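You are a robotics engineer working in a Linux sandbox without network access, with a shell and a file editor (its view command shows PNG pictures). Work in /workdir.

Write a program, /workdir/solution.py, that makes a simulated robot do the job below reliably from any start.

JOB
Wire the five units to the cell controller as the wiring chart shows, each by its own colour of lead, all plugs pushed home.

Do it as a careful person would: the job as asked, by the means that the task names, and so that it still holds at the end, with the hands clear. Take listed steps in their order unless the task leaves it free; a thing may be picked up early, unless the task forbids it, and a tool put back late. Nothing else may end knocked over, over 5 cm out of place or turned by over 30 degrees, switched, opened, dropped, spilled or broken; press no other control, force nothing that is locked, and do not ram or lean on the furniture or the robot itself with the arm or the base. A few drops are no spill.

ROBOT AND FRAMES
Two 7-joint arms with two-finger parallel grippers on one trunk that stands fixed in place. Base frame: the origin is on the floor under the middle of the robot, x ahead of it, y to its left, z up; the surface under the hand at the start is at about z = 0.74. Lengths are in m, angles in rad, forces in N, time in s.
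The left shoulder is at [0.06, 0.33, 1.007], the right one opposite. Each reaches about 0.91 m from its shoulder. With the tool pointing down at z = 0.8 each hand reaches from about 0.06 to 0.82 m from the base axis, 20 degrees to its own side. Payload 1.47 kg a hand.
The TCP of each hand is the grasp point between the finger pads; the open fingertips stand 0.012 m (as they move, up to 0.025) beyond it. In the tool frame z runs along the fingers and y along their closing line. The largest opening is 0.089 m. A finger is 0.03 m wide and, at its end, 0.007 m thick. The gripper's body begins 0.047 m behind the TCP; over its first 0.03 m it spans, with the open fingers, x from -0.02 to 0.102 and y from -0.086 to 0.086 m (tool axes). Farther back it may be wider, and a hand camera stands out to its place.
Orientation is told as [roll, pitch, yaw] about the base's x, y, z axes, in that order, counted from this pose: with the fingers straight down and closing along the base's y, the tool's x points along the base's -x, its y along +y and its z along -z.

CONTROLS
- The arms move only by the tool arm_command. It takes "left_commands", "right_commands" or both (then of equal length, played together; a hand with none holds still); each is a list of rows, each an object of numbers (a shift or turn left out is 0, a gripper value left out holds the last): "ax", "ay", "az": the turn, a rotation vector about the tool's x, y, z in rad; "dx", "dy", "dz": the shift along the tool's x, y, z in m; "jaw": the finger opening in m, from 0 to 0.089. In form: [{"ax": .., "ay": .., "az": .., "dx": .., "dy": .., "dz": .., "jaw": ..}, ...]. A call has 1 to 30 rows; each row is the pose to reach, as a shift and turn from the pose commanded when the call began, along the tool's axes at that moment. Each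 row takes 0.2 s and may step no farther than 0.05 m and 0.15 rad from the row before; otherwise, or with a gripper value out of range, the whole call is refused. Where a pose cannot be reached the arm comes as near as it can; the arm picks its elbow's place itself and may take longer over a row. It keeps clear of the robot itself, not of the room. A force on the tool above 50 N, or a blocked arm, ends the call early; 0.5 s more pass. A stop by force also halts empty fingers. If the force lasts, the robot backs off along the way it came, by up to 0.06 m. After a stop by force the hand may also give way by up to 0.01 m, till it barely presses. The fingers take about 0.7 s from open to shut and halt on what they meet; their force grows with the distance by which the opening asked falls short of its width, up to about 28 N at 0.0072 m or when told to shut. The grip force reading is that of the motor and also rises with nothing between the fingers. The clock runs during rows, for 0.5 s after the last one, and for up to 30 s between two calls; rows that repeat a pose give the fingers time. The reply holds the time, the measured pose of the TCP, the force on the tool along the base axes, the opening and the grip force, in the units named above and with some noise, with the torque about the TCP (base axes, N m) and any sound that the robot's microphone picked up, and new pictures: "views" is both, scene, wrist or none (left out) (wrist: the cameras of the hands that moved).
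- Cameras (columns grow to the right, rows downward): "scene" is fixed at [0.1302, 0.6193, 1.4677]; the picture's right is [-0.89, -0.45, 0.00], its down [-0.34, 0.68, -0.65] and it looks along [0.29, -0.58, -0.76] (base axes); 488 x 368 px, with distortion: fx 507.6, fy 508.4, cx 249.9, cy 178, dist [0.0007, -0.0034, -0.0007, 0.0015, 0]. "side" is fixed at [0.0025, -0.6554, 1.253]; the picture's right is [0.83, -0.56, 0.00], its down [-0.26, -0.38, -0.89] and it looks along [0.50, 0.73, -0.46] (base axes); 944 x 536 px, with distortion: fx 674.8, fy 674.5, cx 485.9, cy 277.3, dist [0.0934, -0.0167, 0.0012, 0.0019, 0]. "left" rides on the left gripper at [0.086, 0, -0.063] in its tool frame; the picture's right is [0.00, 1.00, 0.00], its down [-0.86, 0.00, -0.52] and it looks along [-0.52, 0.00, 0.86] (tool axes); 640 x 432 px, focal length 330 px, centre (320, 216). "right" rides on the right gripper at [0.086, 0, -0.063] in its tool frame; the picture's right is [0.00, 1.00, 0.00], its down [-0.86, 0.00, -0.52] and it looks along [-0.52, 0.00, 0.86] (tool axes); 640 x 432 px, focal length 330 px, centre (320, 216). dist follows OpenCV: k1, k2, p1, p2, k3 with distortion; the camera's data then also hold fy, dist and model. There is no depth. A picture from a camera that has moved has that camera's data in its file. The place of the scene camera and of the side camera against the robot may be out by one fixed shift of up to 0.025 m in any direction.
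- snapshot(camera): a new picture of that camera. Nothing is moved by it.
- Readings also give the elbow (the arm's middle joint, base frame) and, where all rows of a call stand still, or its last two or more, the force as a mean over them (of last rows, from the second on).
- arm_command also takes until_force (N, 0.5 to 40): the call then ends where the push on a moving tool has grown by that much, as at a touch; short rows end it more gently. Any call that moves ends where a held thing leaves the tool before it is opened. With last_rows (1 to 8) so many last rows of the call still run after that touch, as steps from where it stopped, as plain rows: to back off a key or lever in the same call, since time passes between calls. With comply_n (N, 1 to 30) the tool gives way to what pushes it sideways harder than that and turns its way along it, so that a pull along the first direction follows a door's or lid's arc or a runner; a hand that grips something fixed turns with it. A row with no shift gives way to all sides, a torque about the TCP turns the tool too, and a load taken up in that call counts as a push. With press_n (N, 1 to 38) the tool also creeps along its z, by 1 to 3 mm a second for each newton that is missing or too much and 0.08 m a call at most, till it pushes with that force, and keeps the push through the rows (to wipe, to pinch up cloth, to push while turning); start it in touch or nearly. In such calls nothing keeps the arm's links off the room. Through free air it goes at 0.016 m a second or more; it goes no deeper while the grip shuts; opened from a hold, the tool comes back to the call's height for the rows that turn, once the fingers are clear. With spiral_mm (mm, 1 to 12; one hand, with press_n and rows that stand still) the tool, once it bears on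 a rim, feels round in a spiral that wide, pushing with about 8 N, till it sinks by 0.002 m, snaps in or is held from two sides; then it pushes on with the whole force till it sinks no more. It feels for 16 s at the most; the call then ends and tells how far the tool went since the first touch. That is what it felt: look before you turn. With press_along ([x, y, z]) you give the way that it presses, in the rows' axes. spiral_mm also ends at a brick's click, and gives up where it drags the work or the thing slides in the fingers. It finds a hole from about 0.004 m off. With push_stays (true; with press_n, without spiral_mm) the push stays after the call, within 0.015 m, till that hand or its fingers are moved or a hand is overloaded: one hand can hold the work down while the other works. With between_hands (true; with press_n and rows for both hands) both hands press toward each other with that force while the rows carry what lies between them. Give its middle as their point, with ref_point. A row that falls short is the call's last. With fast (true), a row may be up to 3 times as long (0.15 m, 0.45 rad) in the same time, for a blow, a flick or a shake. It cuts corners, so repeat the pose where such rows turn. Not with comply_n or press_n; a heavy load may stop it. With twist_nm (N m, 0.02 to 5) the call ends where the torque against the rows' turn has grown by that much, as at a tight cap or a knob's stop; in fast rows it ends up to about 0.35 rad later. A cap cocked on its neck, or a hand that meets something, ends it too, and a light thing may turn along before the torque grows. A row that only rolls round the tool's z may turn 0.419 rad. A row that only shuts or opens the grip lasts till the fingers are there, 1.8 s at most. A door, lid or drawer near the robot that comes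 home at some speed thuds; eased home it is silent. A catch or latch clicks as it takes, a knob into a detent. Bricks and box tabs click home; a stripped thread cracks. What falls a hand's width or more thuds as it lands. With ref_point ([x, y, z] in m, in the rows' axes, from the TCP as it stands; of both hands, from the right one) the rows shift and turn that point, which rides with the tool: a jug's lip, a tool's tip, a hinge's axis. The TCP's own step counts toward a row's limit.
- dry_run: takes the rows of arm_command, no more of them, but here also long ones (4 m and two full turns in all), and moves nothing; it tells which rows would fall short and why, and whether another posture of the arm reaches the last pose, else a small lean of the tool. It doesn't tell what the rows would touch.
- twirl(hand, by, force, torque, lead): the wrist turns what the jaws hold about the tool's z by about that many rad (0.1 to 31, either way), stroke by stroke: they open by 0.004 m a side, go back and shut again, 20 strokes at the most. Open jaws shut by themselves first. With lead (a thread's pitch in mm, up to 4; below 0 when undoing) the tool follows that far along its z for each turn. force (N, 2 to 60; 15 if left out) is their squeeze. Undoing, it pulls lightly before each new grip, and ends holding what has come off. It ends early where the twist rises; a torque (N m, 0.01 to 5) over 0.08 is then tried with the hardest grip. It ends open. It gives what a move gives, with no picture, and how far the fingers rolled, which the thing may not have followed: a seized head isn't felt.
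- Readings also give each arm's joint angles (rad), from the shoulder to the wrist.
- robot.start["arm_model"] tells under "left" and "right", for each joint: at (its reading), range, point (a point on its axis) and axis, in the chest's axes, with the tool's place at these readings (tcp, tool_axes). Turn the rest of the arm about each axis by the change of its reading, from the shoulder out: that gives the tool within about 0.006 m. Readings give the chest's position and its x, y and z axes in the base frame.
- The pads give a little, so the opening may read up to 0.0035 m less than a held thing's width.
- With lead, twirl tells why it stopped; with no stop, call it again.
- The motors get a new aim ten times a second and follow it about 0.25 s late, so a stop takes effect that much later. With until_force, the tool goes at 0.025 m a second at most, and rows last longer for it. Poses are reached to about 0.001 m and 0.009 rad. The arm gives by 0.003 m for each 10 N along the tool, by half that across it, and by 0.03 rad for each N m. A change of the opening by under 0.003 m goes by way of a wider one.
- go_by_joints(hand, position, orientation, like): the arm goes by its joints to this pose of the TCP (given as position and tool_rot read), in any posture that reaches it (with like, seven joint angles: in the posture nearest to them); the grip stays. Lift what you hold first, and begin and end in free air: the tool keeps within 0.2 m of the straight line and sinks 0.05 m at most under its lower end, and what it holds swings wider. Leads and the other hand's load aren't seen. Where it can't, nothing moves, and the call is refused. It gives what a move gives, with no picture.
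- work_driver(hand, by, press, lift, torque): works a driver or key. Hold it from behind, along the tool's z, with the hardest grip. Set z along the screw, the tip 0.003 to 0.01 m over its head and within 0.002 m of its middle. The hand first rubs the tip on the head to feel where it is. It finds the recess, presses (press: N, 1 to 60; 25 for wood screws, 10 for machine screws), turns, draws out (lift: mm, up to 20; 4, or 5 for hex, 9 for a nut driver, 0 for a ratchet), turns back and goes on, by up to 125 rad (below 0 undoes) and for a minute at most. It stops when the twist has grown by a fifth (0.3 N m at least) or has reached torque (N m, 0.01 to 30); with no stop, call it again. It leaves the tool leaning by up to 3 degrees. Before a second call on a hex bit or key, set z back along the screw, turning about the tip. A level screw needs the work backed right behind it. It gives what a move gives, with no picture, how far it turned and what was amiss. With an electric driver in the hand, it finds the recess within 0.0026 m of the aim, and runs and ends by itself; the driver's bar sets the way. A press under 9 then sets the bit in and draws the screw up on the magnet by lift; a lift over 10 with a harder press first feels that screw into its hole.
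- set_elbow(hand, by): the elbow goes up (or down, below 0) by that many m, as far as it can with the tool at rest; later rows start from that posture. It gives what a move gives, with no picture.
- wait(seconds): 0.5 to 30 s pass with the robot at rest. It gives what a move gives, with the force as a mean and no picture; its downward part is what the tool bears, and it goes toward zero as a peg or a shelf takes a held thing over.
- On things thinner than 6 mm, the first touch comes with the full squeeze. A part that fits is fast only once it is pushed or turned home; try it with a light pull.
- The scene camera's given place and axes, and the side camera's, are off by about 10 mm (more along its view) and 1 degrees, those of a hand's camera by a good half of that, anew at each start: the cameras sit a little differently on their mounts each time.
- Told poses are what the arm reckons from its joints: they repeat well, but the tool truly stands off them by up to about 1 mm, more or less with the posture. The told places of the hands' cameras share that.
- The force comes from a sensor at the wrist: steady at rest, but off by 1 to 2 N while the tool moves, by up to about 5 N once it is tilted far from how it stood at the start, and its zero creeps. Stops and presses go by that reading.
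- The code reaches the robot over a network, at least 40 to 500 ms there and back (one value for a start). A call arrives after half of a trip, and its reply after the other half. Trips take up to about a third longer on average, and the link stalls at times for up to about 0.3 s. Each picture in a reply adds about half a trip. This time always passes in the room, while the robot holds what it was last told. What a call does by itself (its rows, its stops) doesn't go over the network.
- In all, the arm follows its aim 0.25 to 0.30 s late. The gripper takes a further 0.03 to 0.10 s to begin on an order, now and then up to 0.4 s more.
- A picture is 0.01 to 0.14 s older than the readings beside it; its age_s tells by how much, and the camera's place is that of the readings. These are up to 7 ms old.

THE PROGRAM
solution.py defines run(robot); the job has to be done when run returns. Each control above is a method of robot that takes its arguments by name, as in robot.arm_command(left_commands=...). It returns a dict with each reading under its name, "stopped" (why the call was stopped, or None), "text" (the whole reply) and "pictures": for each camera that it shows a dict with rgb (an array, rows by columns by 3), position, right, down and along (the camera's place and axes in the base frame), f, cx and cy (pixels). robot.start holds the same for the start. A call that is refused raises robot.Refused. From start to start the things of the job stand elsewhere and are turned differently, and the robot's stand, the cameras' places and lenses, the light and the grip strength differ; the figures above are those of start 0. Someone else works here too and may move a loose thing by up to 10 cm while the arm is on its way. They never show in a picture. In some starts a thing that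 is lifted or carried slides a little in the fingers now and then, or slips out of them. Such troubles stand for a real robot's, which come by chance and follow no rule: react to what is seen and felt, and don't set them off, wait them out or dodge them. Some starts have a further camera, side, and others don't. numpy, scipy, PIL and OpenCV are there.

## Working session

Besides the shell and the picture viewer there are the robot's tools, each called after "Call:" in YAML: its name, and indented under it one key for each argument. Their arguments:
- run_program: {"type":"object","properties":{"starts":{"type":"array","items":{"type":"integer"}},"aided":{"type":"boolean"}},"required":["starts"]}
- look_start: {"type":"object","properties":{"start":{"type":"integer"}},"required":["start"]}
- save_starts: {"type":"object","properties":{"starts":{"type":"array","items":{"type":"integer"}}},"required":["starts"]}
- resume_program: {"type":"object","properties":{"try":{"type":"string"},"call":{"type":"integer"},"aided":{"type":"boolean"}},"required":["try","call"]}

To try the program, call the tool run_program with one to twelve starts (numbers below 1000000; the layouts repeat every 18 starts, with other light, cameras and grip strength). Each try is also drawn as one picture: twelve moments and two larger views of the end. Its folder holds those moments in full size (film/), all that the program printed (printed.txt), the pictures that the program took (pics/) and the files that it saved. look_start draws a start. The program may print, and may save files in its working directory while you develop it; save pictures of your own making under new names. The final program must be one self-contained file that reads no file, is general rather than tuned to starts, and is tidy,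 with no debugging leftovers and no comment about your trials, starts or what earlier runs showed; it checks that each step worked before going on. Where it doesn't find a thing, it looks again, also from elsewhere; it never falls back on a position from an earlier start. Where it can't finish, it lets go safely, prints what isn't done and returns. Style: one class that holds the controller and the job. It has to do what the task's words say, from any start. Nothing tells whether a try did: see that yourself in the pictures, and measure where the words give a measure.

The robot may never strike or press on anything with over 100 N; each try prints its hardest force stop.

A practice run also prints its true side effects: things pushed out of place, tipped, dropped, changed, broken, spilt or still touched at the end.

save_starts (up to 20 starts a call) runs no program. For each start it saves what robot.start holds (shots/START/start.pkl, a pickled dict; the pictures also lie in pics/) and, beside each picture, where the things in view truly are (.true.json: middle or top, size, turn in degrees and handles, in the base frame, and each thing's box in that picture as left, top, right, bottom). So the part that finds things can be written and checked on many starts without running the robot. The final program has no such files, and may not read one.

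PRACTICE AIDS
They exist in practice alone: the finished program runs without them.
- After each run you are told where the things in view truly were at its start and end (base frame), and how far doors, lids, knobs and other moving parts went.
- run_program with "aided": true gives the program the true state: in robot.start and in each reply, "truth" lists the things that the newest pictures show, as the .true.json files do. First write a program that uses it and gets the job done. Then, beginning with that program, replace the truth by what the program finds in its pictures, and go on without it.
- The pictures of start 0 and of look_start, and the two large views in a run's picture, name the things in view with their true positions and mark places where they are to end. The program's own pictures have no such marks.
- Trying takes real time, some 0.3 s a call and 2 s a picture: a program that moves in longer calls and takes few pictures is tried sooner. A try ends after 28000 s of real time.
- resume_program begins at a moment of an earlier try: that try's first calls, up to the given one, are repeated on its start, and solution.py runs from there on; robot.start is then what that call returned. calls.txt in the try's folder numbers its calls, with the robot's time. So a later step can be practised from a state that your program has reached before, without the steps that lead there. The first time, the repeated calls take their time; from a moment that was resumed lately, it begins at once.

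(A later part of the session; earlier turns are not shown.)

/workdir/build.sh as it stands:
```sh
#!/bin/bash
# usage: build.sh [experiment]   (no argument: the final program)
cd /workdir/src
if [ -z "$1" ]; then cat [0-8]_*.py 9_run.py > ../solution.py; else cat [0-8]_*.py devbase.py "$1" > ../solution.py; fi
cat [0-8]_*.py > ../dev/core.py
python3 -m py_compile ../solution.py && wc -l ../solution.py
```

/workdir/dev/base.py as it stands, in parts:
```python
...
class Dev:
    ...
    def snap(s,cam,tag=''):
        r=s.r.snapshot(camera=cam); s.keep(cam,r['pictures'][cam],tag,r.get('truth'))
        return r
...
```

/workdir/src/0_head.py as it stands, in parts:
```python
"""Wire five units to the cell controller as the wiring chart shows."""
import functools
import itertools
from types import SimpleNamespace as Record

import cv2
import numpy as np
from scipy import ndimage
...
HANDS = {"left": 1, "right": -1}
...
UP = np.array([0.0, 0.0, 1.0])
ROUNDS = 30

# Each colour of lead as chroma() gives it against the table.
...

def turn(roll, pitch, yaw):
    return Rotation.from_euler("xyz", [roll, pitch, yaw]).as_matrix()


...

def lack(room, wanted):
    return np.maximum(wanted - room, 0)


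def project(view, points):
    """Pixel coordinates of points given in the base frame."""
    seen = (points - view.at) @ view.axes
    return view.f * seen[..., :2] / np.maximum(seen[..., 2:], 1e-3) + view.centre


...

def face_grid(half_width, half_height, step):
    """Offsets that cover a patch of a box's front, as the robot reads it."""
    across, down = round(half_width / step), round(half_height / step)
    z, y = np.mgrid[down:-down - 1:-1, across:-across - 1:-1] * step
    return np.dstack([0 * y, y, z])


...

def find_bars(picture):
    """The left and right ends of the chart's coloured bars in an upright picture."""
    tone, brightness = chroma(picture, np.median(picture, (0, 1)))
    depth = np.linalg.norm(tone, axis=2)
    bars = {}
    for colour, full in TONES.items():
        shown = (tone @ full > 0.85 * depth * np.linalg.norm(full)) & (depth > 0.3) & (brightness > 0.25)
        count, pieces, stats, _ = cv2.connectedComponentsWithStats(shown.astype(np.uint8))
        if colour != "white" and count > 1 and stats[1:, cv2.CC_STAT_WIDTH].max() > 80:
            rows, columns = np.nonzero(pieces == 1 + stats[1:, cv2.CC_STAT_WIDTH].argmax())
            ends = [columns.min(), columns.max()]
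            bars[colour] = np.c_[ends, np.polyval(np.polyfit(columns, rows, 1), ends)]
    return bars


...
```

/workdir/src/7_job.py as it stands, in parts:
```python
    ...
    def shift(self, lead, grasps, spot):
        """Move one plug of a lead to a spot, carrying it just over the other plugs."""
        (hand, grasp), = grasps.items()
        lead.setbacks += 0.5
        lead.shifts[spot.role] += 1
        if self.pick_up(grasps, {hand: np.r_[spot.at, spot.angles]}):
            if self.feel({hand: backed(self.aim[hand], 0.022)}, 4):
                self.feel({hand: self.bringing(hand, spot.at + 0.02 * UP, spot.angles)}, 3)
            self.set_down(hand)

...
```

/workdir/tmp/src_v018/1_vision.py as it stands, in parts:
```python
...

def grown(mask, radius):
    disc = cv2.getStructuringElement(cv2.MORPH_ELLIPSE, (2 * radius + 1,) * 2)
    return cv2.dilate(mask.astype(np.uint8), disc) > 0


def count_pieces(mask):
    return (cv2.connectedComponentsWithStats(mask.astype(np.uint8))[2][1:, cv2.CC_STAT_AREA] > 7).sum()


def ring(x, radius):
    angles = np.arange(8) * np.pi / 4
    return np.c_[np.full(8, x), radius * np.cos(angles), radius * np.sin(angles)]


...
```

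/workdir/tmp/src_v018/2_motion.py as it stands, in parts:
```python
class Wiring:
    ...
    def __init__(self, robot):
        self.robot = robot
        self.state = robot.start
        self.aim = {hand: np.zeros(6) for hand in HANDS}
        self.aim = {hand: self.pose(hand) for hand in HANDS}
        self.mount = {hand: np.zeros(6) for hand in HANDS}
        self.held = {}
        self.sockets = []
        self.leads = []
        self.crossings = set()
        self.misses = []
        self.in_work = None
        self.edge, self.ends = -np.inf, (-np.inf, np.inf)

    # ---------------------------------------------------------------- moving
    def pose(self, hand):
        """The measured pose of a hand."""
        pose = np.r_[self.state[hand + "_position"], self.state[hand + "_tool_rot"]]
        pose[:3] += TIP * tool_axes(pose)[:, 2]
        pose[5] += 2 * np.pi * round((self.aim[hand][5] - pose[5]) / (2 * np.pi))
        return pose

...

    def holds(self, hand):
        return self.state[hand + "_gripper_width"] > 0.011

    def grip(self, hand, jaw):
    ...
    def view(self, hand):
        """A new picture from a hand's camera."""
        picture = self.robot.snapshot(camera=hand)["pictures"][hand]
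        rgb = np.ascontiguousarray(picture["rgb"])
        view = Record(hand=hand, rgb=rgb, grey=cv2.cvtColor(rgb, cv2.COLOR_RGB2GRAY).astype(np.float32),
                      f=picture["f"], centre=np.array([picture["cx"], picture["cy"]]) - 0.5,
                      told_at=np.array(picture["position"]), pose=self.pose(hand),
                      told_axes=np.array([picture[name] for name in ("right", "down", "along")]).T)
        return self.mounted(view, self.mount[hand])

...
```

```bash
cd /workdir; python3 - <<'EOF'
def sub(p,pairs):
    s=open(p).read()
    for a,b in pairs:
        assert s.count(a)==1,(p,a,s.count(a))
        s=s.replace(a,b)
    open(p,'w').write(s)
def bar(t,indent=0): return ' '*indent+'# '+'-'*(76-indent-len(t))+' '+t+'\n'
v=open('src/1_vision.py').read()
cut=v.index('def ring(')
pic,v=v[:cut],v[cut:]
open('src/1_vision.py','w').write(bar('plugs')+'\n'+v)
pic=pic.replace('def grown(mask, radius):\n','def grown(mask, radius):\n    """A mask widened by that many pixels."""\n').replace('def count_pieces(mask):\n','def count_pieces(mask):\n    """How many separate patches a mask has, specks aside."""\n')
sub('src/1_vision.py',[('def ring(x, radius):\n','def ring(x, radius):\n    """Points round the x axis."""\n')])
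sub('src/0_head.py',[
('"""Wire five units to the cell controller as the wiring chart shows."""\n',
'''"""Wire five units to the cell controller as the wiring chart shows.

The hand cameras find the sockets, read the chart and map the leads on the table. Each lead is taken by both
plugs, one in each hand, and the plugs are pressed in till they snap. A plug that cannot be taken where it lies
is first laid somewhere better. The next step is always chosen from a fresh look at the table.
"""
'''),
('def turn(roll, pitch, yaw):\n',bar('geometry')+'\ndef turn(roll, pitch, yaw):\n'),
('def lack(room, wanted):\n','def lack(room, wanted):\n    """By how much the room falls short of what is wanted."""\n'),
('def project(view, points):\n',bar('pictures')+'\ndef project(view, points):\n'),
('def face_grid(',pic.lstrip('\n')+bar('sockets')+'\ndef face_grid('),
('def find_bars(',bar('the chart')+'\ndef find_bars('),
('ROUNDS = 30\n','ROUNDS = 40                     # steps before the job is given up\n'),
])
sub('src/2_motion.py',[
('''        self.aim = {hand: np.zeros(6) for hand in HANDS}
        self.aim = {hand: self.pose(hand) for hand in HANDS}
        self.mount = {hand: np.zeros(6) for hand in HANDS}
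        self.held = {}
        self.sockets = []
        self.leads = []
        self.crossings = set()
        self.misses = []
        self.in_work = None
        self.edge, self.ends = -np.inf, (-np.inf, np.inf)
''','''        self.aim = {hand: np.zeros(6) for hand in HANDS}        # the poses that are commanded
        self.aim.update({hand: self.pose(hand) for hand in HANDS})
        self.mount = {hand: np.zeros(6) for hand in HANDS}      # how far each camera is off its told place
        self.face = self.middle = None                          # x and y of the middle of the boxes' front
        self.edge, self.ends = -np.inf, (-np.inf, np.inf)       # x of the table's near edge, y of its ends
        self.sockets = []
        self.leads = []
        self.crossings = set()                                  # colours of an upper and a lower lead
        self.held = {}                                          # the grasp of each hand that holds a plug
        self.misses = []                                        # places and openings of grasps that failed
        self.in_work = None                                     # the lead of the latest step
'''),
('''    def holds(self, hand):
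''','''    def holds(self, hand):
        """Whether a shut hand has a plug's body between its fingers."""
''')])
sub('src/7_job.py',[("(hand, grasp), = grasps.items()","hand, = grasps")])
import re,glob
for p in glob.glob('src/[2-7]_*.py'):
    s=open(p).read()
    s=re.sub(r'    # -+ (.*)\n',lambda m:bar(m.group(1),4),s); open(p,'w').write(s)
EOF
./build.sh; python3 dev/lint.py; grep -n '# -----' solution.py; sed -n 1,70p solution.py; sed -n '/^def in_frame/,/^def face_grid/p' solution.py; grep -n -B4 -A3 -E -e '- plugs|- the chart' solution.py
```

```text
1223 ../solution.py
nodoc turn; nodoc tool_axes; nodoc other; nodoc shifted; nodoc sample; nodoc in_frame; nodoc run; nodoc pose_at; nodoc drawn; nodoc misfit; unused def __init__
nodoc __init__; nodoc unwired; nodoc misfit; nodoc cost; 
[]
60:# -------------------------------------------------------------------- geometry
120:# -------------------------------------------------------------------- pictures
165:# --------------------------------------------------------------------- sockets
223:# ------------------------------------------------------------------- the chart
290:# ----------------------------------------------------------------------- plugs
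425:    # ------------------------------------------------------------------ moving
512:    # ----------------------------------------------------------------- cameras
543:    # ------------------------------------------------------------------ survey
623:    # -------------------------------------------------- the leads on the table
805:    # ---------------------------------------------------------------- grasping
939:    # ------------------------------------------------ where to lay a plug down
999:    # --------------------------------------------------------------- inserting
1039:    # ----------------------------------------------------------------- the job
"""Wire five units to the cell controller as the wiring chart shows.

The hand cameras find the sockets, read the chart and map the leads on the table. Each lead is taken by both
plugs, one in each hand, and the plugs are pressed in till they snap. A plug that cannot be taken where it lies
is first laid somewhere better. The next step is always chosen from a fresh look at the table.
"""
import functools
import itertools
from types import SimpleNamespace as Record

import cv2
import numpy as np
from scipy import ndimage
from scipy.optimize import least_squares, linear_sum_assignment
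from scipy.spatial import cKDTree
from scipy.spatial.transform import Rotation

# A hand's pose is [x, y, z, roll, pitch, yaw] of the point between its fingertips.
HANDS = {"left": 1, "right": -1}
TIP = 0.0245                    # fingertips beyond the TCP, with the jaws nearly shut
WRIST = 0.2715                  # wrist behind the fingertips
SHOULDER = np.array([0.06, 0.33, 1.007])
REACH = (0.205, 0.715)          # wrist from shoulder
TWIST = (-0.75, 5.7)            # a hand's outward yaw against its arm
POSTURE = np.array([1.4, -0.9, -1.2, 2.25, -0.8, 1.35, -2.5])   # elbow out, which gives the wrist room to turn
OPEN, LENGTHWISE, CROSSWISE, SHUT = 0.089, 0.04, 0.022, 0.0

TABLE = 0.74
SOCKET_Z = TABLE + 0.04
CARRY_Z = TABLE + 0.085
CLEAR_Z = TABLE + 0.14
SWING_Z = TABLE + 0.22
LEAD_SPAN = 0.43                # from plug to plug, stretched out
PLUG_HALF = np.array([0.015, 0.0075, 0.0075])
UP = np.array([0.0, 0.0, 1.0])
ROUNDS = 40                     # steps before the job is given up

# Each colour of lead as chroma() gives it against the table.
TONES = {"red": (0.56, 0.32), "yellow": (0.06, 0.60), "green": (-0.50, 0.03), "blue": (-0.27, -0.54),
         "white": (-0.062, -0.112)}
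CELL = 0.002                    # the map of the table
LEVELS = (0.003, 0.009, 0.015, 0.021, 0.027, 0.033, 0.039)

# Poses from which the left hand's camera looks; all but the first count from the middle of the boxes' front.
OVERVIEWS = [(0.40, 0.14, 1.03, 0, -0.68, 0), (0.32, 0.22, 0.97, 0, -0.2, 0)]
CLOSE_UPS = [(-0.10, 0.15, 0.90, 0, -0.25, 0.6), (-0.10, 0.19, 0.90, 0, -0.25, -0.4),
             (-0.09, 0.13, 0.87, 0, -0.4, 0), (-0.09, 0.24, 0.87, 0, -0.4, 0)]
CHART_LOOKS = [(-0.10, 0.13, 1.03, 0, -0.75, 0), (-0.08, 0.20, 0.95, 0, -0.45, 0)]
LOOKOUTS = [(-0.04, 0.14, 0.95, 0, 0.45, 0.1), (-0.14, 0.32, 0.97, 0, 0.25, 0.25), (-0.23, 0.16, 0.93, 0, -0.1, 0)]

# Blocks round a socket: their front from the socket's, their half width and their top over the table.
CONTROLLER = [(0, 0.031, 0.092)]
UNIT = [(0, 0.031, 0.07), (0.004, 0.026, 0.087), (0.013, 0.02, 0.115)]
SEATED_PLUG = [(-0.042, 0.008, 0.048)]

# The gripper's half width, at heights over its fingertips, with the jaws around a plug.
GRIPPER = np.array([(0.0195, 0.0), (0.026, 0.02), (0.0375, 0.055), (0.058, 0.064), (0.063, 0.068), (0.063, 0.11)])


# -------------------------------------------------------------------- geometry

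def turn(roll, pitch, yaw):
    return Rotation.from_euler("xyz", [roll, pitch, yaw]).as_matrix()


def tool_axes(pose):
    return turn(*pose[3:]) * [-1, 1, -1]


def other(hand):
def in_frame(view, pixels):
    height, width = view.rgb.shape[:2]
    return ((pixels >= 0) & (pixels <= [width - 1, height - 1])).all(-1)


def chroma(rgb, reference):
    """The hue and depth of colours against a reference, as points in a plane, and their brightness."""
    shares = rgb / reference
    brightness = shares.mean(-1)
    plane = np.array([[0.707, 0.408], [-0.707, 0.408], [0, -0.816]], np.float32)
    return shares @ plane / (brightness[..., None] + 0.05), brightness


def grown(mask, radius):
    """A mask widened by that many pixels."""
    disc = cv2.getStructuringElement(cv2.MORPH_ELLIPSE, (2 * radius + 1,) * 2)
    return cv2.dilate(mask.astype(np.uint8), disc) > 0


def count_pieces(mask):
    """How many separate patches a mask has, specks aside."""
    return (cv2.connectedComponentsWithStats(mask.astype(np.uint8))[2][1:, cv2.CC_STAT_AREA] > 7).sum()


# --------------------------------------------------------------------- sockets

def face_grid(half_width, half_height, step):
219-            kept.append(socket)
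220-    return kept
221-
222-
223:# ------------------------------------------------------------------- the chart
224-
225-def find_bars(picture):
226-    """The left and right ends of the chart's coloured bars in an upright picture."""
--
286-            words.append(word_shape(lack(np.percentile(patch, 30), patch).astype(np.float32)))
287-        yield colours, np.array(words)
288-
289-
290:# ----------------------------------------------------------------------- plugs
291-
292-def ring(x, radius):
293-    """Points round the x axis."""
--
1114-            return socket.at[:2] - [0.07, 0]
1115-        if other(role) in plugs:
1116-            return plugs[other(role)].at[:2]
1117-        points = np.r_[lead.trace, [plugs[role].at - 0.1 * turn(*plugs[role].pose[3:])[:, 0]]]
1118:        return points[np.linalg.norm(points - plugs[role].at, axis=1).argmax(), :2]
1119-
1120-    def plan(self, lead):
1121-        """The next step for a lead: to wire it if that is easy, else to move a plug so that it will be."""
```

```bash
cd /workdir; sed -i "s/# Poses from which the left hand's camera looks; all but the first count from the middle of the boxes' front./# Poses from which the left hand's camera looks. All but the overviews count from the middle of the boxes' front./" src/0_head.py; ./build.sh; python3 dev/lint.py | grep -v nodoc; cp -r src tmp/src_v020
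```

```text
1223 ../solution.py
[]
```

Call:
run_program:
  starts: [3022,3010,3008,3009,3011,3012,3014,3015,3016,3017,3018,3020]

```text
start 3022: the program ran to its end; ended at 851 s after 469 calls; force stops 0; side effects: none; picture: runs/020_start3022/film.png
truly, at the start (base frame, m): blue lead middle [0.217, 0.026, 0.743]; blue plug middle [0.216, 0.243, 0.747], turned 0.0 degrees; blue plug middle [0.218, -0.19, 0.747], turned -180.0 degrees; yellow lead middle [0.28, -0.088, 0.745]; yellow plug middle [0.238, 0.121, 0.747], turned 15.0 degrees; yellow plug middle [0.27, -0.297, 0.747], turned 163.0 degrees; green lead middle [0.283, 0.02, 0.743]; green plug middle [0.307, 0.233, 0.747], turned -6.0 degrees; green plug middle [0.251, -0.191, 0.747], turned 173.0 degrees; red lead middle [0.364, -0.133, 0.743]; red plug middle [0.367, 0.082, 0.747], turned -1.0 degrees; red plug middle [0.361, -0.348, 0.747], turned 179.0 degrees; white lead middle [0.4, -0.063, 0.743]; white plug middle [0.386, 0.151, 0.747], turned 4.0 degrees; white plug middle [0.414, -0.278, 0.747], turned -176.0 degrees; wiring chart middle [0.714, -0.01, 0.873], turned -77.0 degrees
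truly, at the end (base frame, m): blue lead middle [0.333, 0.182, 0.762]; blue plug middle [0.441, 0.27, 0.78], turned -90.0 degrees; blue plug middle [0.441, 0.092, 0.78], turned -90.0 degrees; yellow lead middle [0.339, 0.081, 0.76]; yellow plug middle [0.439, 0.185, 0.781], turned -90.0 degrees; yellow plug middle [0.44, -0.001, 0.78], turned -88.0 degrees; green lead middle [0.353, -0.041, 0.763]; green plug middle [0.44, 0.046, 0.78], turned -90.0 degrees; green plug middle [0.439, -0.174, 0.78], turned -93.0 degrees; red lead middle [0.331, -0.168, 0.76]; red plug middle [0.439, -0.092, 0.78], turned -90.0 degrees; red plug middle [0.439, -0.25, 0.78], turned -89.0 degrees; white lead middle [0.352, -0.186, 0.762]; white plug middle [0.439, -0.046, 0.78], turned -89.0 degrees; white plug middle [0.44, -0.325, 0.78], turned -90.0 degrees
All leads are wired as the chart shows.

start 3010: the program ran to its end; ended at 673 s after 388 calls; force stops 0; side effects: none; picture: runs/020_start3010/film.png
truly, at the start (base frame, m): blue lead middle [0.324, -0.003, 0.743]; blue plug middle [0.331, 0.214, 0.747], turned -2.0 degrees; blue plug middle [0.317, -0.219, 0.747], turned 178.0 degrees; yellow lead middle [0.364, -0.012, 0.743]; yellow plug middle [0.368, 0.203, 0.747], turned -1.0 degrees; yellow plug middle [0.36, -0.226, 0.747], turned 179.0 degrees; green lead middle [0.53, 0.087, 0.743]; green plug middle [0.522, 0.302, 0.747], turned 2.0 degrees; green plug middle [0.539, -0.127, 0.747], turned -178.0 degrees; red lead middle [0.486, -0.132, 0.743]; red plug middle [0.419, 0.072, 0.747], turned 23.0 degrees; red plug middle [0.53, -0.342, 0.747], turned -170.0 degrees; white lead middle [0.488, -0.018, 0.743]; white plug middle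 [0.439, 0.191, 0.747], turned 14.0 degrees; white plug middle [0.542, -0.226, 0.747], turned -166.0 degrees
truly, at the end (base frame, m): blue lead middle [0.433, 0.133, 0.762]; blue plug middle [0.541, 0.22, 0.781], turned -90.0 degrees; blue plug middle [0.541, 0.042, 0.78], turned -90.0 degrees; yellow lead middle [0.434, 0.045, 0.762]; yellow plug middle [0.539, 0.135, 0.781], turned -90.0 degrees; yellow plug middle [0.539, -0.05, 0.781], turned -90.0 degrees; green lead middle [0.438, -0.113, 0.766]; green plug middle [0.539, -0.004, 0.781], turned -90.0 degrees; green plug middle [0.539, -0.225, 0.781], turned -90.0 degrees; red lead middle [0.435, -0.22, 0.761]; red plug middle [0.54, -0.142, 0.781], turned -90.0 degrees; red plug middle [0.54, -0.3, 0.781], turned -90.0 degrees; white lead middle [0.45, -0.236, 0.765]; white plug middle [0.539, -0.096, 0.78], turned -89.0 degrees; white plug middle [0.54, -0.374, 0.78], turned -92.0 degrees
All leads are wired as the chart shows.

start 3008: the program ran to its end; ended at 674 s after 335 calls; force stops 0; side effects: none; picture: runs/020_start3008/film.png
truly, at the start (base frame, m): blue lead middle [0.332, -0.019, 0.743]; blue plug middle [0.325, 0.198, 0.747], turned 2.0 degrees; blue plug middle [0.339, -0.235, 0.747], turned -178.0 degrees; yellow lead middle [0.392, -0.04, 0.745]; yellow plug middle [0.432, 0.169, 0.748], turned -20.0 degrees; yellow plug middle [0.384, -0.254, 0.747], turned -180.0 degrees; green lead middle [0.391, 0.088, 0.743]; green plug middle [0.364, 0.301, 0.747], turned 8.0 degrees; green plug middle [0.415, -0.125, 0.747], turned -173.0 degrees; red lead middle [0.472, -0.107, 0.743]; red plug middle [0.445, 0.106, 0.747], turned 7.0 degrees; red plug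 middle [0.498, -0.32, 0.747], turned -173.0 degrees; white lead middle [0.485, 0.07, 0.743]; white plug middle [0.448, 0.282, 0.747], turned 10.0 degrees; white plug middle [0.522, -0.142, 0.747], turned -170.0 degrees
truly, at the end (base frame, m): blue lead middle [0.433, 0.184, 0.763]; blue plug middle [0.541, 0.27, 0.781], turned -90.0 degrees; blue plug middle [0.541, 0.092, 0.78], turned -90.0 degrees; yellow lead middle [0.434, 0.096, 0.761]; yellow plug middle [0.539, 0.185, 0.781], turned -90.0 degrees; yellow plug middle [0.539, 0.0, 0.78], turned -90.0 degrees; green lead middle [0.437, -0.063, 0.769]; green plug middle [0.539, 0.046, 0.781], turned -90.0 degrees; green plug middle [0.54, -0.175, 0.781], turned -90.0 degrees; red lead middle [0.431, -0.167, 0.763]; red plug middle [0.539, -0.092, 0.78], turned -90.0 degrees; red plug middle [0.54, -0.25, 0.78], turned -90.0 degrees; white lead middle [0.45, -0.187, 0.769]; white plug middle [0.539, -0.046, 0.781], turned -90.0 degrees; white plug middle [0.54, -0.325, 0.781], turned -90.0 degrees
All leads are wired as the chart shows.

start 3009: the program ran to its end; ended at 527 s after 307 calls; force stops 0; side effects: none; picture: runs/020_start3009/film.png
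truly, at the start (base frame, m): blue lead middle [0.306, 0.076, 0.743]; blue plug middle [0.339, 0.291, 0.747], turned -7.0 degrees; blue plug middle [0.286, -0.14, 0.747], turned 177.0 degrees; yellow lead middle [0.377, -0.167, 0.745]; yellow plug middle [0.333, 0.041, 0.747], turned 4.0 degrees; yellow plug middle [0.433, -0.373, 0.747], turned -168.0 degrees; green lead middle [0.372, -0.004, 0.743]; green plug middle [0.386, 0.209, 0.747], turned -5.0 degrees; green plug middle [0.322, -0.209, 0.747], turned 157.0 degrees; red lead middle [0.389, -0.131, 0.745]; red plug middle [0.41, 0.082, 0.747], turned -1.0 degrees; red plug middle [0.342, -0.34, 0.747], turned 167.0 degrees; white lead middle [0.428, -0.047, 0.743]; white plug middle [0.422, 0.167, 0.747], turned 2.0 degrees; white plug middle [0.434, -0.262, 0.747], turned -178.0 degrees
truly, at the end (base frame, m): blue lead middle [0.383, 0.133, 0.762]; blue plug middle [0.491, 0.22, 0.781], turned -90.0 degrees; blue plug middle [0.491, 0.042, 0.78], turned -90.0 degrees; yellow lead middle [0.384, 0.045, 0.761]; yellow plug middle [0.49, 0.135, 0.78], turned -90.0 degrees; yellow plug middle [0.49, -0.05, 0.78], turned -90.0 degrees; green lead middle [0.388, -0.112, 0.763]; green plug middle [0.489, -0.004, 0.78], turned -90.0 degrees; green plug middle [0.49, -0.225, 0.78], turned -90.0 degrees; red lead middle [0.382, -0.218, 0.76]; red plug middle [0.489, -0.142, 0.78], turned -90.0 degrees; red plug middle [0.49, -0.3, 0.78], turned -90.0 degrees; white lead middle [0.402, -0.234, 0.766]; white plug middle [0.489, -0.096, 0.781], turned -90.0 degrees; white plug middle [0.49, -0.375, 0.781], turned -90.0 degrees
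All leads are wired as the chart shows.

start 3011: the program ran to its end; ended at 730 s after 393 calls; force stops 0; side effects: none; picture: runs/020_start3011/film.png
truly, at the start (base frame, m): blue lead middle [0.266, -0.085, 0.743]; blue plug middle [0.254, 0.131, 0.747], turned 2.0 degrees; blue plug middle [0.276, -0.301, 0.747], turned -177.0 degrees; yellow lead middle [0.286, 0.114, 0.743]; yellow plug middle [0.316, 0.326, 0.747], turned -8.0 degrees; yellow plug middle [0.252, -0.099, 0.747], turned 168.0 degrees; green lead middle [0.362, 0.11, 0.745]; green plug middle [0.396, 0.321, 0.747], turned -6.0 degrees; green plug middle [0.296, -0.092, 0.748], turned 154.0 degrees; red lead middle [0.328, 0.027, 0.743]; red plug middle [0.335, 0.239, 0.747], turned -10.0 degrees; red plug middle [0.334, -0.186, 0.747], turned 175.0 degrees; white lead middle [0.401, -0.064, 0.743]; white plug middle [0.384, 0.15, 0.747], turned 5.0 degrees; white plug middle [0.418, -0.278, 0.747], turned -175.0 degrees; wiring chart middle [0.698, -0.123, 0.873], turned -88.0 degrees
truly, at the end (base frame, m): blue lead middle [0.333, 0.183, 0.762]; blue plug middle [0.441, 0.27, 0.781], turned -90.0 degrees; blue plug middle [0.441, 0.092, 0.78], turned -90.0 degrees; yellow lead middle [0.334, 0.095, 0.762]; yellow plug middle [0.44, 0.185, 0.78], turned -91.0 degrees; yellow plug middle [0.439, 0.0, 0.781], turned -89.0 degrees; green lead middle [0.338, -0.063, 0.764]; green plug middle [0.439, 0.046, 0.781], turned -90.0 degrees; green plug middle [0.44, -0.175, 0.78], turned -90.0 degrees; red lead middle [0.337, -0.152, 0.76]; red plug middle [0.439, -0.092, 0.78], turned -90.0 degrees; red plug middle [0.44, -0.25, 0.78], turned -91.0 degrees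; white lead middle [0.352, -0.186, 0.763]; white plug middle [0.439, -0.046, 0.78], turned -90.0 degrees; white plug middle [0.44, -0.325, 0.781], turned -90.0 degrees
All leads are wired as the chart shows.

start 3012: the program ran to its end; ended at 684 s after 362 calls; force stops 0; side effects: none; picture: runs/020_start3012/film.png
truly, at the start (base frame, m): blue lead middle [0.228, 0.077, 0.743]; blue plug middle [0.229, 0.294, 0.747], turned 0.0 degrees; blue plug middle [0.228, -0.139, 0.747], turned 180.0 degrees; yellow lead middle [0.261, -0.057, 0.743]; yellow plug middle [0.297, 0.155, 0.747], turned -10.0 degrees; yellow plug middle [0.226, -0.269, 0.747], turned 170.0 degrees; green lead middle [0.398, 0.082, 0.743]; green plug middle [0.37, 0.292, 0.747], turned -2.0 degrees; green plug middle [0.425, -0.128, 0.747], turned 177.0 degrees; red lead middle [0.382, -0.001, 0.744]; red plug middle [0.436, 0.207, 0.747], turned -13.0 degrees; red plug middle [0.34, -0.211, 0.747], turned 173.0 degrees; white lead middle [0.395, -0.011, 0.745]; white plug middle [0.398, 0.204, 0.747], turned -1.0 degrees; white plug middle [0.398, -0.225, 0.747], turned -180.0 degrees; wiring chart middle [0.706, -0.065, 0.873], turned -100.0 degrees
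truly, at the end (base frame, m): blue lead middle [0.333, 0.183, 0.761]; blue plug middle [0.441, 0.27, 0.78], turned -90.0 degrees; blue plug middle [0.441, 0.092, 0.78], turned -90.0 degrees; yellow lead middle [0.334, 0.095, 0.761]; yellow plug middle [0.44, 0.185, 0.78], turned -90.0 degrees; yellow plug middle [0.44, 0.0, 0.78], turned -90.0 degrees; green lead middle [0.338, -0.062, 0.764]; green plug middle [0.44, 0.046, 0.78], turned -91.0 degrees; green plug middle [0.44, -0.175, 0.781], turned -90.0 degrees; red lead middle [0.331, -0.167, 0.761]; red plug middle [0.439, -0.092, 0.781], turned -90.0 degrees; red plug middle [0.44, -0.25, 0.78], turned -90.0 degrees; white lead middle [0.352, -0.186, 0.764]; white plug middle [0.439, -0.046, 0.781], turned -90.0 degrees; white plug middle [0.439, -0.325, 0.781], turned -90.0 degrees
All leads are wired as the chart shows.

start 3014: the program ran to its end; ended at 768 s after 367 calls; force stops 0; side effects: none; picture: runs/020_start3014/film.png
truly, at the start (base frame, m): blue lead middle [0.232, 0.096, 0.743]; blue plug middle [0.248, 0.312, 0.747], turned -4.0 degrees; blue plug middle [0.216, -0.12, 0.747], turned 176.0 degrees; yellow lead middle [0.346, 0.084, 0.745]; yellow plug middle [0.395, 0.294, 0.747], turned -13.0 degrees; yellow plug middle [0.283, -0.12, 0.747], turned 159.0 degrees; green lead middle [0.313, -0.01, 0.743]; green plug middle [0.32, 0.202, 0.747], turned -8.0 degrees; green plug middle [0.302, -0.222, 0.747], turned 169.0 degrees; red lead middle [0.425, -0.148, 0.743]; red plug middle [0.439, 0.066, 0.747], turned -4.0 degrees; red plug middle [0.41, -0.362, 0.747], turned 176.0 degrees; white lead middle [0.391, -0.033, 0.743]; white plug middle [0.389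, 0.182, 0.747], turned 1.0 degrees; white plug middle [0.393, -0.248, 0.747], turned -179.0 degrees; wiring chart middle [0.706, 0.026, 0.873], turned -87.0 degrees
truly, at the end (base frame, m): blue lead middle [0.333, 0.183, 0.763]; blue plug middle [0.441, 0.27, 0.781], turned -90.0 degrees; blue plug middle [0.441, 0.092, 0.781], turned -90.0 degrees; yellow lead middle [0.335, 0.095, 0.761]; yellow plug middle [0.439, 0.185, 0.781], turned -90.0 degrees; yellow plug middle [0.439, 0.0, 0.781], turned -90.0 degrees; green lead middle [0.338, -0.062, 0.766]; green plug middle [0.439, 0.046, 0.78], turned -90.0 degrees; green plug middle [0.44, -0.175, 0.78], turned -90.0 degrees; red lead middle [0.336, -0.168, 0.761]; red plug middle [0.439, -0.092, 0.781], turned -90.0 degrees; red plug middle [0.44, -0.25, 0.78], turned -90.0 degrees; white lead middle [0.35, -0.187, 0.765]; white plug middle [0.439, -0.046, 0.78], turned -89.0 degrees; white plug middle [0.44, -0.324, 0.78], turned -91.0 degrees
All leads are wired as the chart shows.

start 3015: the program ran to its end; ended at 816 s after 409 calls; force stops 0; side effects: none; picture: runs/020_start3015/film.png
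truly, at the start (base frame, m): blue lead middle [0.27, 0.124, 0.743]; blue plug middle [0.305, 0.337, 0.747], turned -9.0 degrees; blue plug middle [0.236, -0.089, 0.747], turned 175.0 degrees; yellow lead middle [0.245, -0.083, 0.745]; yellow plug middle [0.212, 0.127, 0.747], turned 20.0 degrees; yellow plug middle [0.238, -0.297, 0.747], turned 176.0 degrees; green lead middle [0.417, -0.065, 0.743]; green plug middle [0.436, 0.148, 0.747], turned -4.0 degrees; green plug middle [0.397, -0.279, 0.747], turned 179.0 degrees; red lead middle [0.355, 0.061, 0.743]; red plug middle [0.363, 0.276, 0.747], turned -2.0 degrees; red plug middle [0.347, -0.153, 0.747], turned 178.0 degrees; white lead middle [0.404, -0.122, 0.745]; white plug middle [0.384, 0.09, 0.747], turned -2.0 degrees; white plug middle [0.445, -0.333, 0.747], turned -169.0 degrees; wiring chart middle [0.706, 0.019, 0.873], turned -83.0 degrees
truly, at the end (base frame, m): blue lead middle [0.333, 0.184, 0.762]; blue plug middle [0.441, 0.27, 0.78], turned -90.0 degrees; blue plug middle [0.441, 0.092, 0.781], turned -90.0 degrees; yellow lead middle [0.334, 0.095, 0.76]; yellow plug middle [0.44, 0.185, 0.78], turned -90.0 degrees; yellow plug middle [0.44, 0.0, 0.78], turned -90.0 degrees; green lead middle [0.339, -0.062, 0.76]; green plug middle [0.439, 0.046, 0.781], turned -90.0 degrees; green plug middle [0.44, -0.175, 0.781], turned -90.0 degrees; red lead middle [0.331, -0.168, 0.76]; red plug middle [0.439, -0.092, 0.78], turned -90.0 degrees; red plug middle [0.44, -0.25, 0.78], turned -90.0 degrees; white lead middle [0.35, -0.186, 0.768]; white plug middle [0.44, -0.046, 0.78], turned -90.0 degrees; white plug middle [0.44, -0.325, 0.78], turned -90.0 degrees
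All leads are wired as the chart shows.

start 3016: the program ran to its end; ended at 702 s after 416 calls; force stops 0; side effects: none; picture: runs/020_start3016/film.png
truly, at the start (base frame, m): blue lead middle [0.372, 0.113, 0.743]; blue plug middle [0.392, 0.329, 0.747], turned -5.0 degrees; blue plug middle [0.352, -0.103, 0.747], turned 175.0 degrees; yellow lead middle [0.41, -0.129, 0.743]; yellow plug middle [0.366, 0.082, 0.747], turned 12.0 degrees; yellow plug middle [0.453, -0.339, 0.747], turned -168.0 degrees; green lead middle [0.506, 0.116, 0.744]; green plug middle [0.495, 0.331, 0.747], turned 3.0 degrees; green plug middle [0.514, -0.098, 0.75], turned -179.0 degrees; red lead middle [0.534, 0.01, 0.743]; red plug middle [0.532, 0.226, 0.747], turned 0.0 degrees; red plug middle [0.535, -0.205, 0.747], turned 179.0 degrees; white lead middle [0.499, -0.07, 0.743]; white plug middle [0.478, 0.144, 0.747], turned 5.0 degrees; white plug middle [0.519, -0.284, 0.747], turned -175.0 degrees
truly, at the end (base frame, m): blue lead middle [0.433, 0.183, 0.762]; blue plug middle [0.541, 0.27, 0.781], turned -90.0 degrees; blue plug middle [0.541, 0.092, 0.781], turned -90.0 degrees; yellow lead middle [0.434, 0.095, 0.761]; yellow plug middle [0.539, 0.185, 0.78], turned -90.0 degrees; yellow plug middle [0.539, 0.0, 0.781], turned -90.0 degrees; green lead middle [0.439, -0.063, 0.764]; green plug middle [0.539, 0.046, 0.781], turned -90.0 degrees; green plug middle [0.539, -0.175, 0.781], turned -90.0 degrees; red lead middle [0.433, -0.16, 0.758]; red plug middle [0.54, -0.092, 0.78], turned -90.0 degrees; red plug middle [0.539, -0.25, 0.78], turned -90.0 degrees; white lead middle [0.457, -0.168, 0.769]; white plug middle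 [0.539, -0.046, 0.781], turned -90.0 degrees; white plug middle [0.539, -0.323, 0.78], turned -94.0 degrees
All leads are wired as the chart shows.

start 3017: the program ran to its end; ended at 744 s after 386 calls; force stops 0; side effects: none; picture: runs/020_start3017/film.png
truly, at the start (base frame, m): blue lead middle [0.296, 0.164, 0.743]; blue plug middle [0.307, 0.381, 0.747], turned 2.0 degrees; blue plug middle [0.28, -0.052, 0.747], turned 177.0 degrees; yellow lead middle [0.315, 0.083, 0.743]; yellow plug middle [0.292, 0.297, 0.747], turned 7.0 degrees; yellow plug middle [0.331, -0.132, 0.747], turned -176.0 degrees; green lead middle [0.361, 0.085, 0.743]; green plug middle [0.353, 0.3, 0.747], turned 2.0 degrees; green plug middle [0.369, -0.13, 0.747], turned -178.0 degrees; red lead middle [0.421, -0.041, 0.743]; red plug middle [0.474, 0.167, 0.747], turned -14.0 degrees; red plug middle [0.368, -0.249, 0.747], turned 166.0 degrees; white lead middle [0.483, 0.052, 0.743]; white plug middle [0.495, 0.267, 0.747], turned -3.0 degrees; white plug middle [0.472, -0.162, 0.747], turned 177.0 degrees; wiring chart middle [0.787, 0.079, 0.873], turned -88.0 degrees
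truly, at the end (base frame, m): blue lead middle [0.383, 0.233, 0.762]; blue plug middle [0.492, 0.32, 0.78], turned -90.0 degrees; blue plug middle [0.491, 0.142, 0.78], turned -90.0 degrees; yellow lead middle [0.384, 0.145, 0.762]; yellow plug middle [0.489, 0.235, 0.781], turned -90.0 degrees; yellow plug middle [0.489, 0.05, 0.781], turned -90.0 degrees; green lead middle [0.388, -0.013, 0.765]; green plug middle [0.489, 0.096, 0.781], turned -90.0 degrees; green plug middle [0.49, -0.125, 0.78], turned -90.0 degrees; red lead middle [0.381, -0.119, 0.76]; red plug middle [0.489, -0.042, 0.78], turned -90.0 degrees; red plug middle [0.489, -0.2, 0.78], turned -90.0 degrees; white lead middle [0.401, -0.136, 0.766]; white plug middle [0.489, 0.004, 0.781], turned -90.0 degrees; white plug middle [0.49, -0.275, 0.78], turned -90.0 degrees
All leads are wired as the chart shows.

start 3018: the program ran to its end; ended at 831 s after 510 calls; force stops 0; side effects: none; picture: runs/020_start3018/film.png
truly, at the start (base frame, m): blue lead middle [0.212, 0.087, 0.743]; blue plug middle [0.214, 0.303, 0.747], turned -1.0 degrees; blue plug middle [0.21, -0.13, 0.747], turned 179.0 degrees; yellow lead middle [0.405, 0.081, 0.743]; yellow plug middle [0.371, 0.293, 0.747], turned 13.0 degrees; yellow plug middle [0.44, -0.13, 0.747], turned -169.0 degrees; green lead middle [0.358, -0.003, 0.747]; green plug middle [0.44, 0.194, 0.747], turned -23.0 degrees; green plug middle [0.312, -0.211, 0.747], turned 177.0 degrees; red lead middle [0.351, -0.102, 0.743]; red plug middle [0.365, 0.11, 0.747], turned -9.0 degrees; red plug middle [0.345, -0.316, 0.747], turned 176.0 degrees; white lead middle [0.391, -0.012, 0.744]; white plug middle [0.409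, 0.2, 0.748], turned -17.0 degrees; white plug middle [0.396, -0.226, 0.747], turned 177.0 degrees; wiring chart middle [0.694, 0.028, 0.873], turned -93.0 degrees
truly, at the end (base frame, m): blue lead middle [0.333, 0.183, 0.762]; blue plug middle [0.441, 0.27, 0.781], turned -90.0 degrees; blue plug middle [0.441, 0.092, 0.78], turned -90.0 degrees; yellow lead middle [0.334, 0.096, 0.762]; yellow plug middle [0.439, 0.185, 0.781], turned -90.0 degrees; yellow plug middle [0.439, 0.0, 0.781], turned -90.0 degrees; green lead middle [0.339, -0.062, 0.761]; green plug middle [0.439, 0.046, 0.781], turned -90.0 degrees; green plug middle [0.439, -0.175, 0.781], turned -90.0 degrees; red lead middle [0.331, -0.167, 0.762]; red plug middle [0.439, -0.092, 0.781], turned -90.0 degrees; red plug middle [0.44, -0.25, 0.781], turned -90.0 degrees; white lead middle [0.354, -0.187, 0.758]; white plug middle [0.439, -0.046, 0.781], turned -90.0 degrees; white plug middle [0.439, -0.325, 0.779], turned -90.0 degrees
All leads are wired as the chart shows.

start 3020: the program ran to its end; ended at 704 s after 412 calls; force stops 0; side effects: none; picture: runs/020_start3020/film.png
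truly, at the start (base frame, m): blue lead middle [0.244, -0.087, 0.745]; blue plug middle [0.262, 0.128, 0.748], turned -5.0 degrees; blue plug middle [0.232, -0.303, 0.747], turned 177.0 degrees; yellow lead middle [0.254, 0.046, 0.743]; yellow plug middle [0.248, 0.26, 0.747], turned 2.0 degrees; yellow plug middle [0.261, -0.168, 0.747], turned -179.0 degrees; green lead middle [0.323, 0.099, 0.743]; green plug middle [0.333, 0.311, 0.747], turned -14.0 degrees; green plug middle [0.333, -0.115, 0.747], turned 178.0 degrees; red lead middle [0.44, -0.115, 0.743]; red plug middle [0.447, 0.1, 0.747], turned -2.0 degrees; red plug middle [0.433, -0.329, 0.747], turned 178.0 degrees; white lead middle [0.385, 0.017, 0.743]; white plug middle [0.359, 0.23, 0.747], turned 3.0 degrees; white plug middle [0.421, -0.195, 0.747], turned -170.0 degrees; wiring chart middle [0.69, 0.092, 0.873], turned -86.0 degrees
truly, at the end (base frame, m): blue lead middle [0.333, 0.184, 0.76]; blue plug middle [0.441, 0.27, 0.78], turned -90.0 degrees; blue plug middle [0.441, 0.092, 0.78], turned -90.0 degrees; yellow lead middle [0.334, 0.095, 0.763]; yellow plug middle [0.439, 0.185, 0.781], turned -90.0 degrees; yellow plug middle [0.44, 0.0, 0.78], turned -90.0 degrees; green lead middle [0.338, -0.063, 0.764]; green plug middle [0.439, 0.046, 0.781], turned -90.0 degrees; green plug middle [0.44, -0.175, 0.781], turned -90.0 degrees; red lead middle [0.337, -0.185, 0.761]; red plug middle [0.44, -0.092, 0.78], turned -90.0 degrees; red plug middle [0.439, -0.25, 0.781], turned -90.0 degrees; white lead middle [0.35, -0.186, 0.768]; white plug middle [0.44, -0.046, 0.78], turned -90.0 degrees; white plug middle [0.44, -0.325, 0.78], turned -90.0 degrees
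All leads are wired as the chart shows.
```

```bash
cd /workdir; ls runs/020_start3022/pics | sed -n '1,14p;$p' | tr '\n' ' '; python3 - <<'EOF'
import cv2,glob,numpy as np
P=sorted(p for p in glob.glob('/workdir/runs/020_start3022/pics/*') if p.endswith(('png','jpg')))
hand=[p for p in P if 'left' in p or 'right' in p]
print(hand[:6],hand[-2:])
first=[p for p in hand if not p.split('/')[-1].startswith('000')][:2]
a=np.vstack([np.hstack([cv2.imread(p) for p in first]),np.hstack([cv2.imread(p) for p in hand[-2:]])])
cv2.imwrite('/workdir/tmp/a.png',a)
EOF
```

```text
000_left.json 000_left.png 000_right.json 000_right.png 000_scene.json 000_scene.png 000_side.json 000_side.png 005_left.json 005_left.png 006_right.json 006_right.png 008_left.json 008_left.png 519_right.png ['/workdir/runs/020_start3022/pics/000_left.png', '/workdir/runs/020_start3022/pics/000_right.png', '/workdir/runs/020_start3022/pics/005_left.png', '/workdir/runs/020_start3022/pics/006_right.png', '/workdir/runs/020_start3022/pics/008_left.png', '/workdir/runs/020_start3022/pics/009_right.png'] ['/workdir/runs/020_start3022/pics/518_left.png', '/workdir/runs/020_start3022/pics/519_right.png']
```

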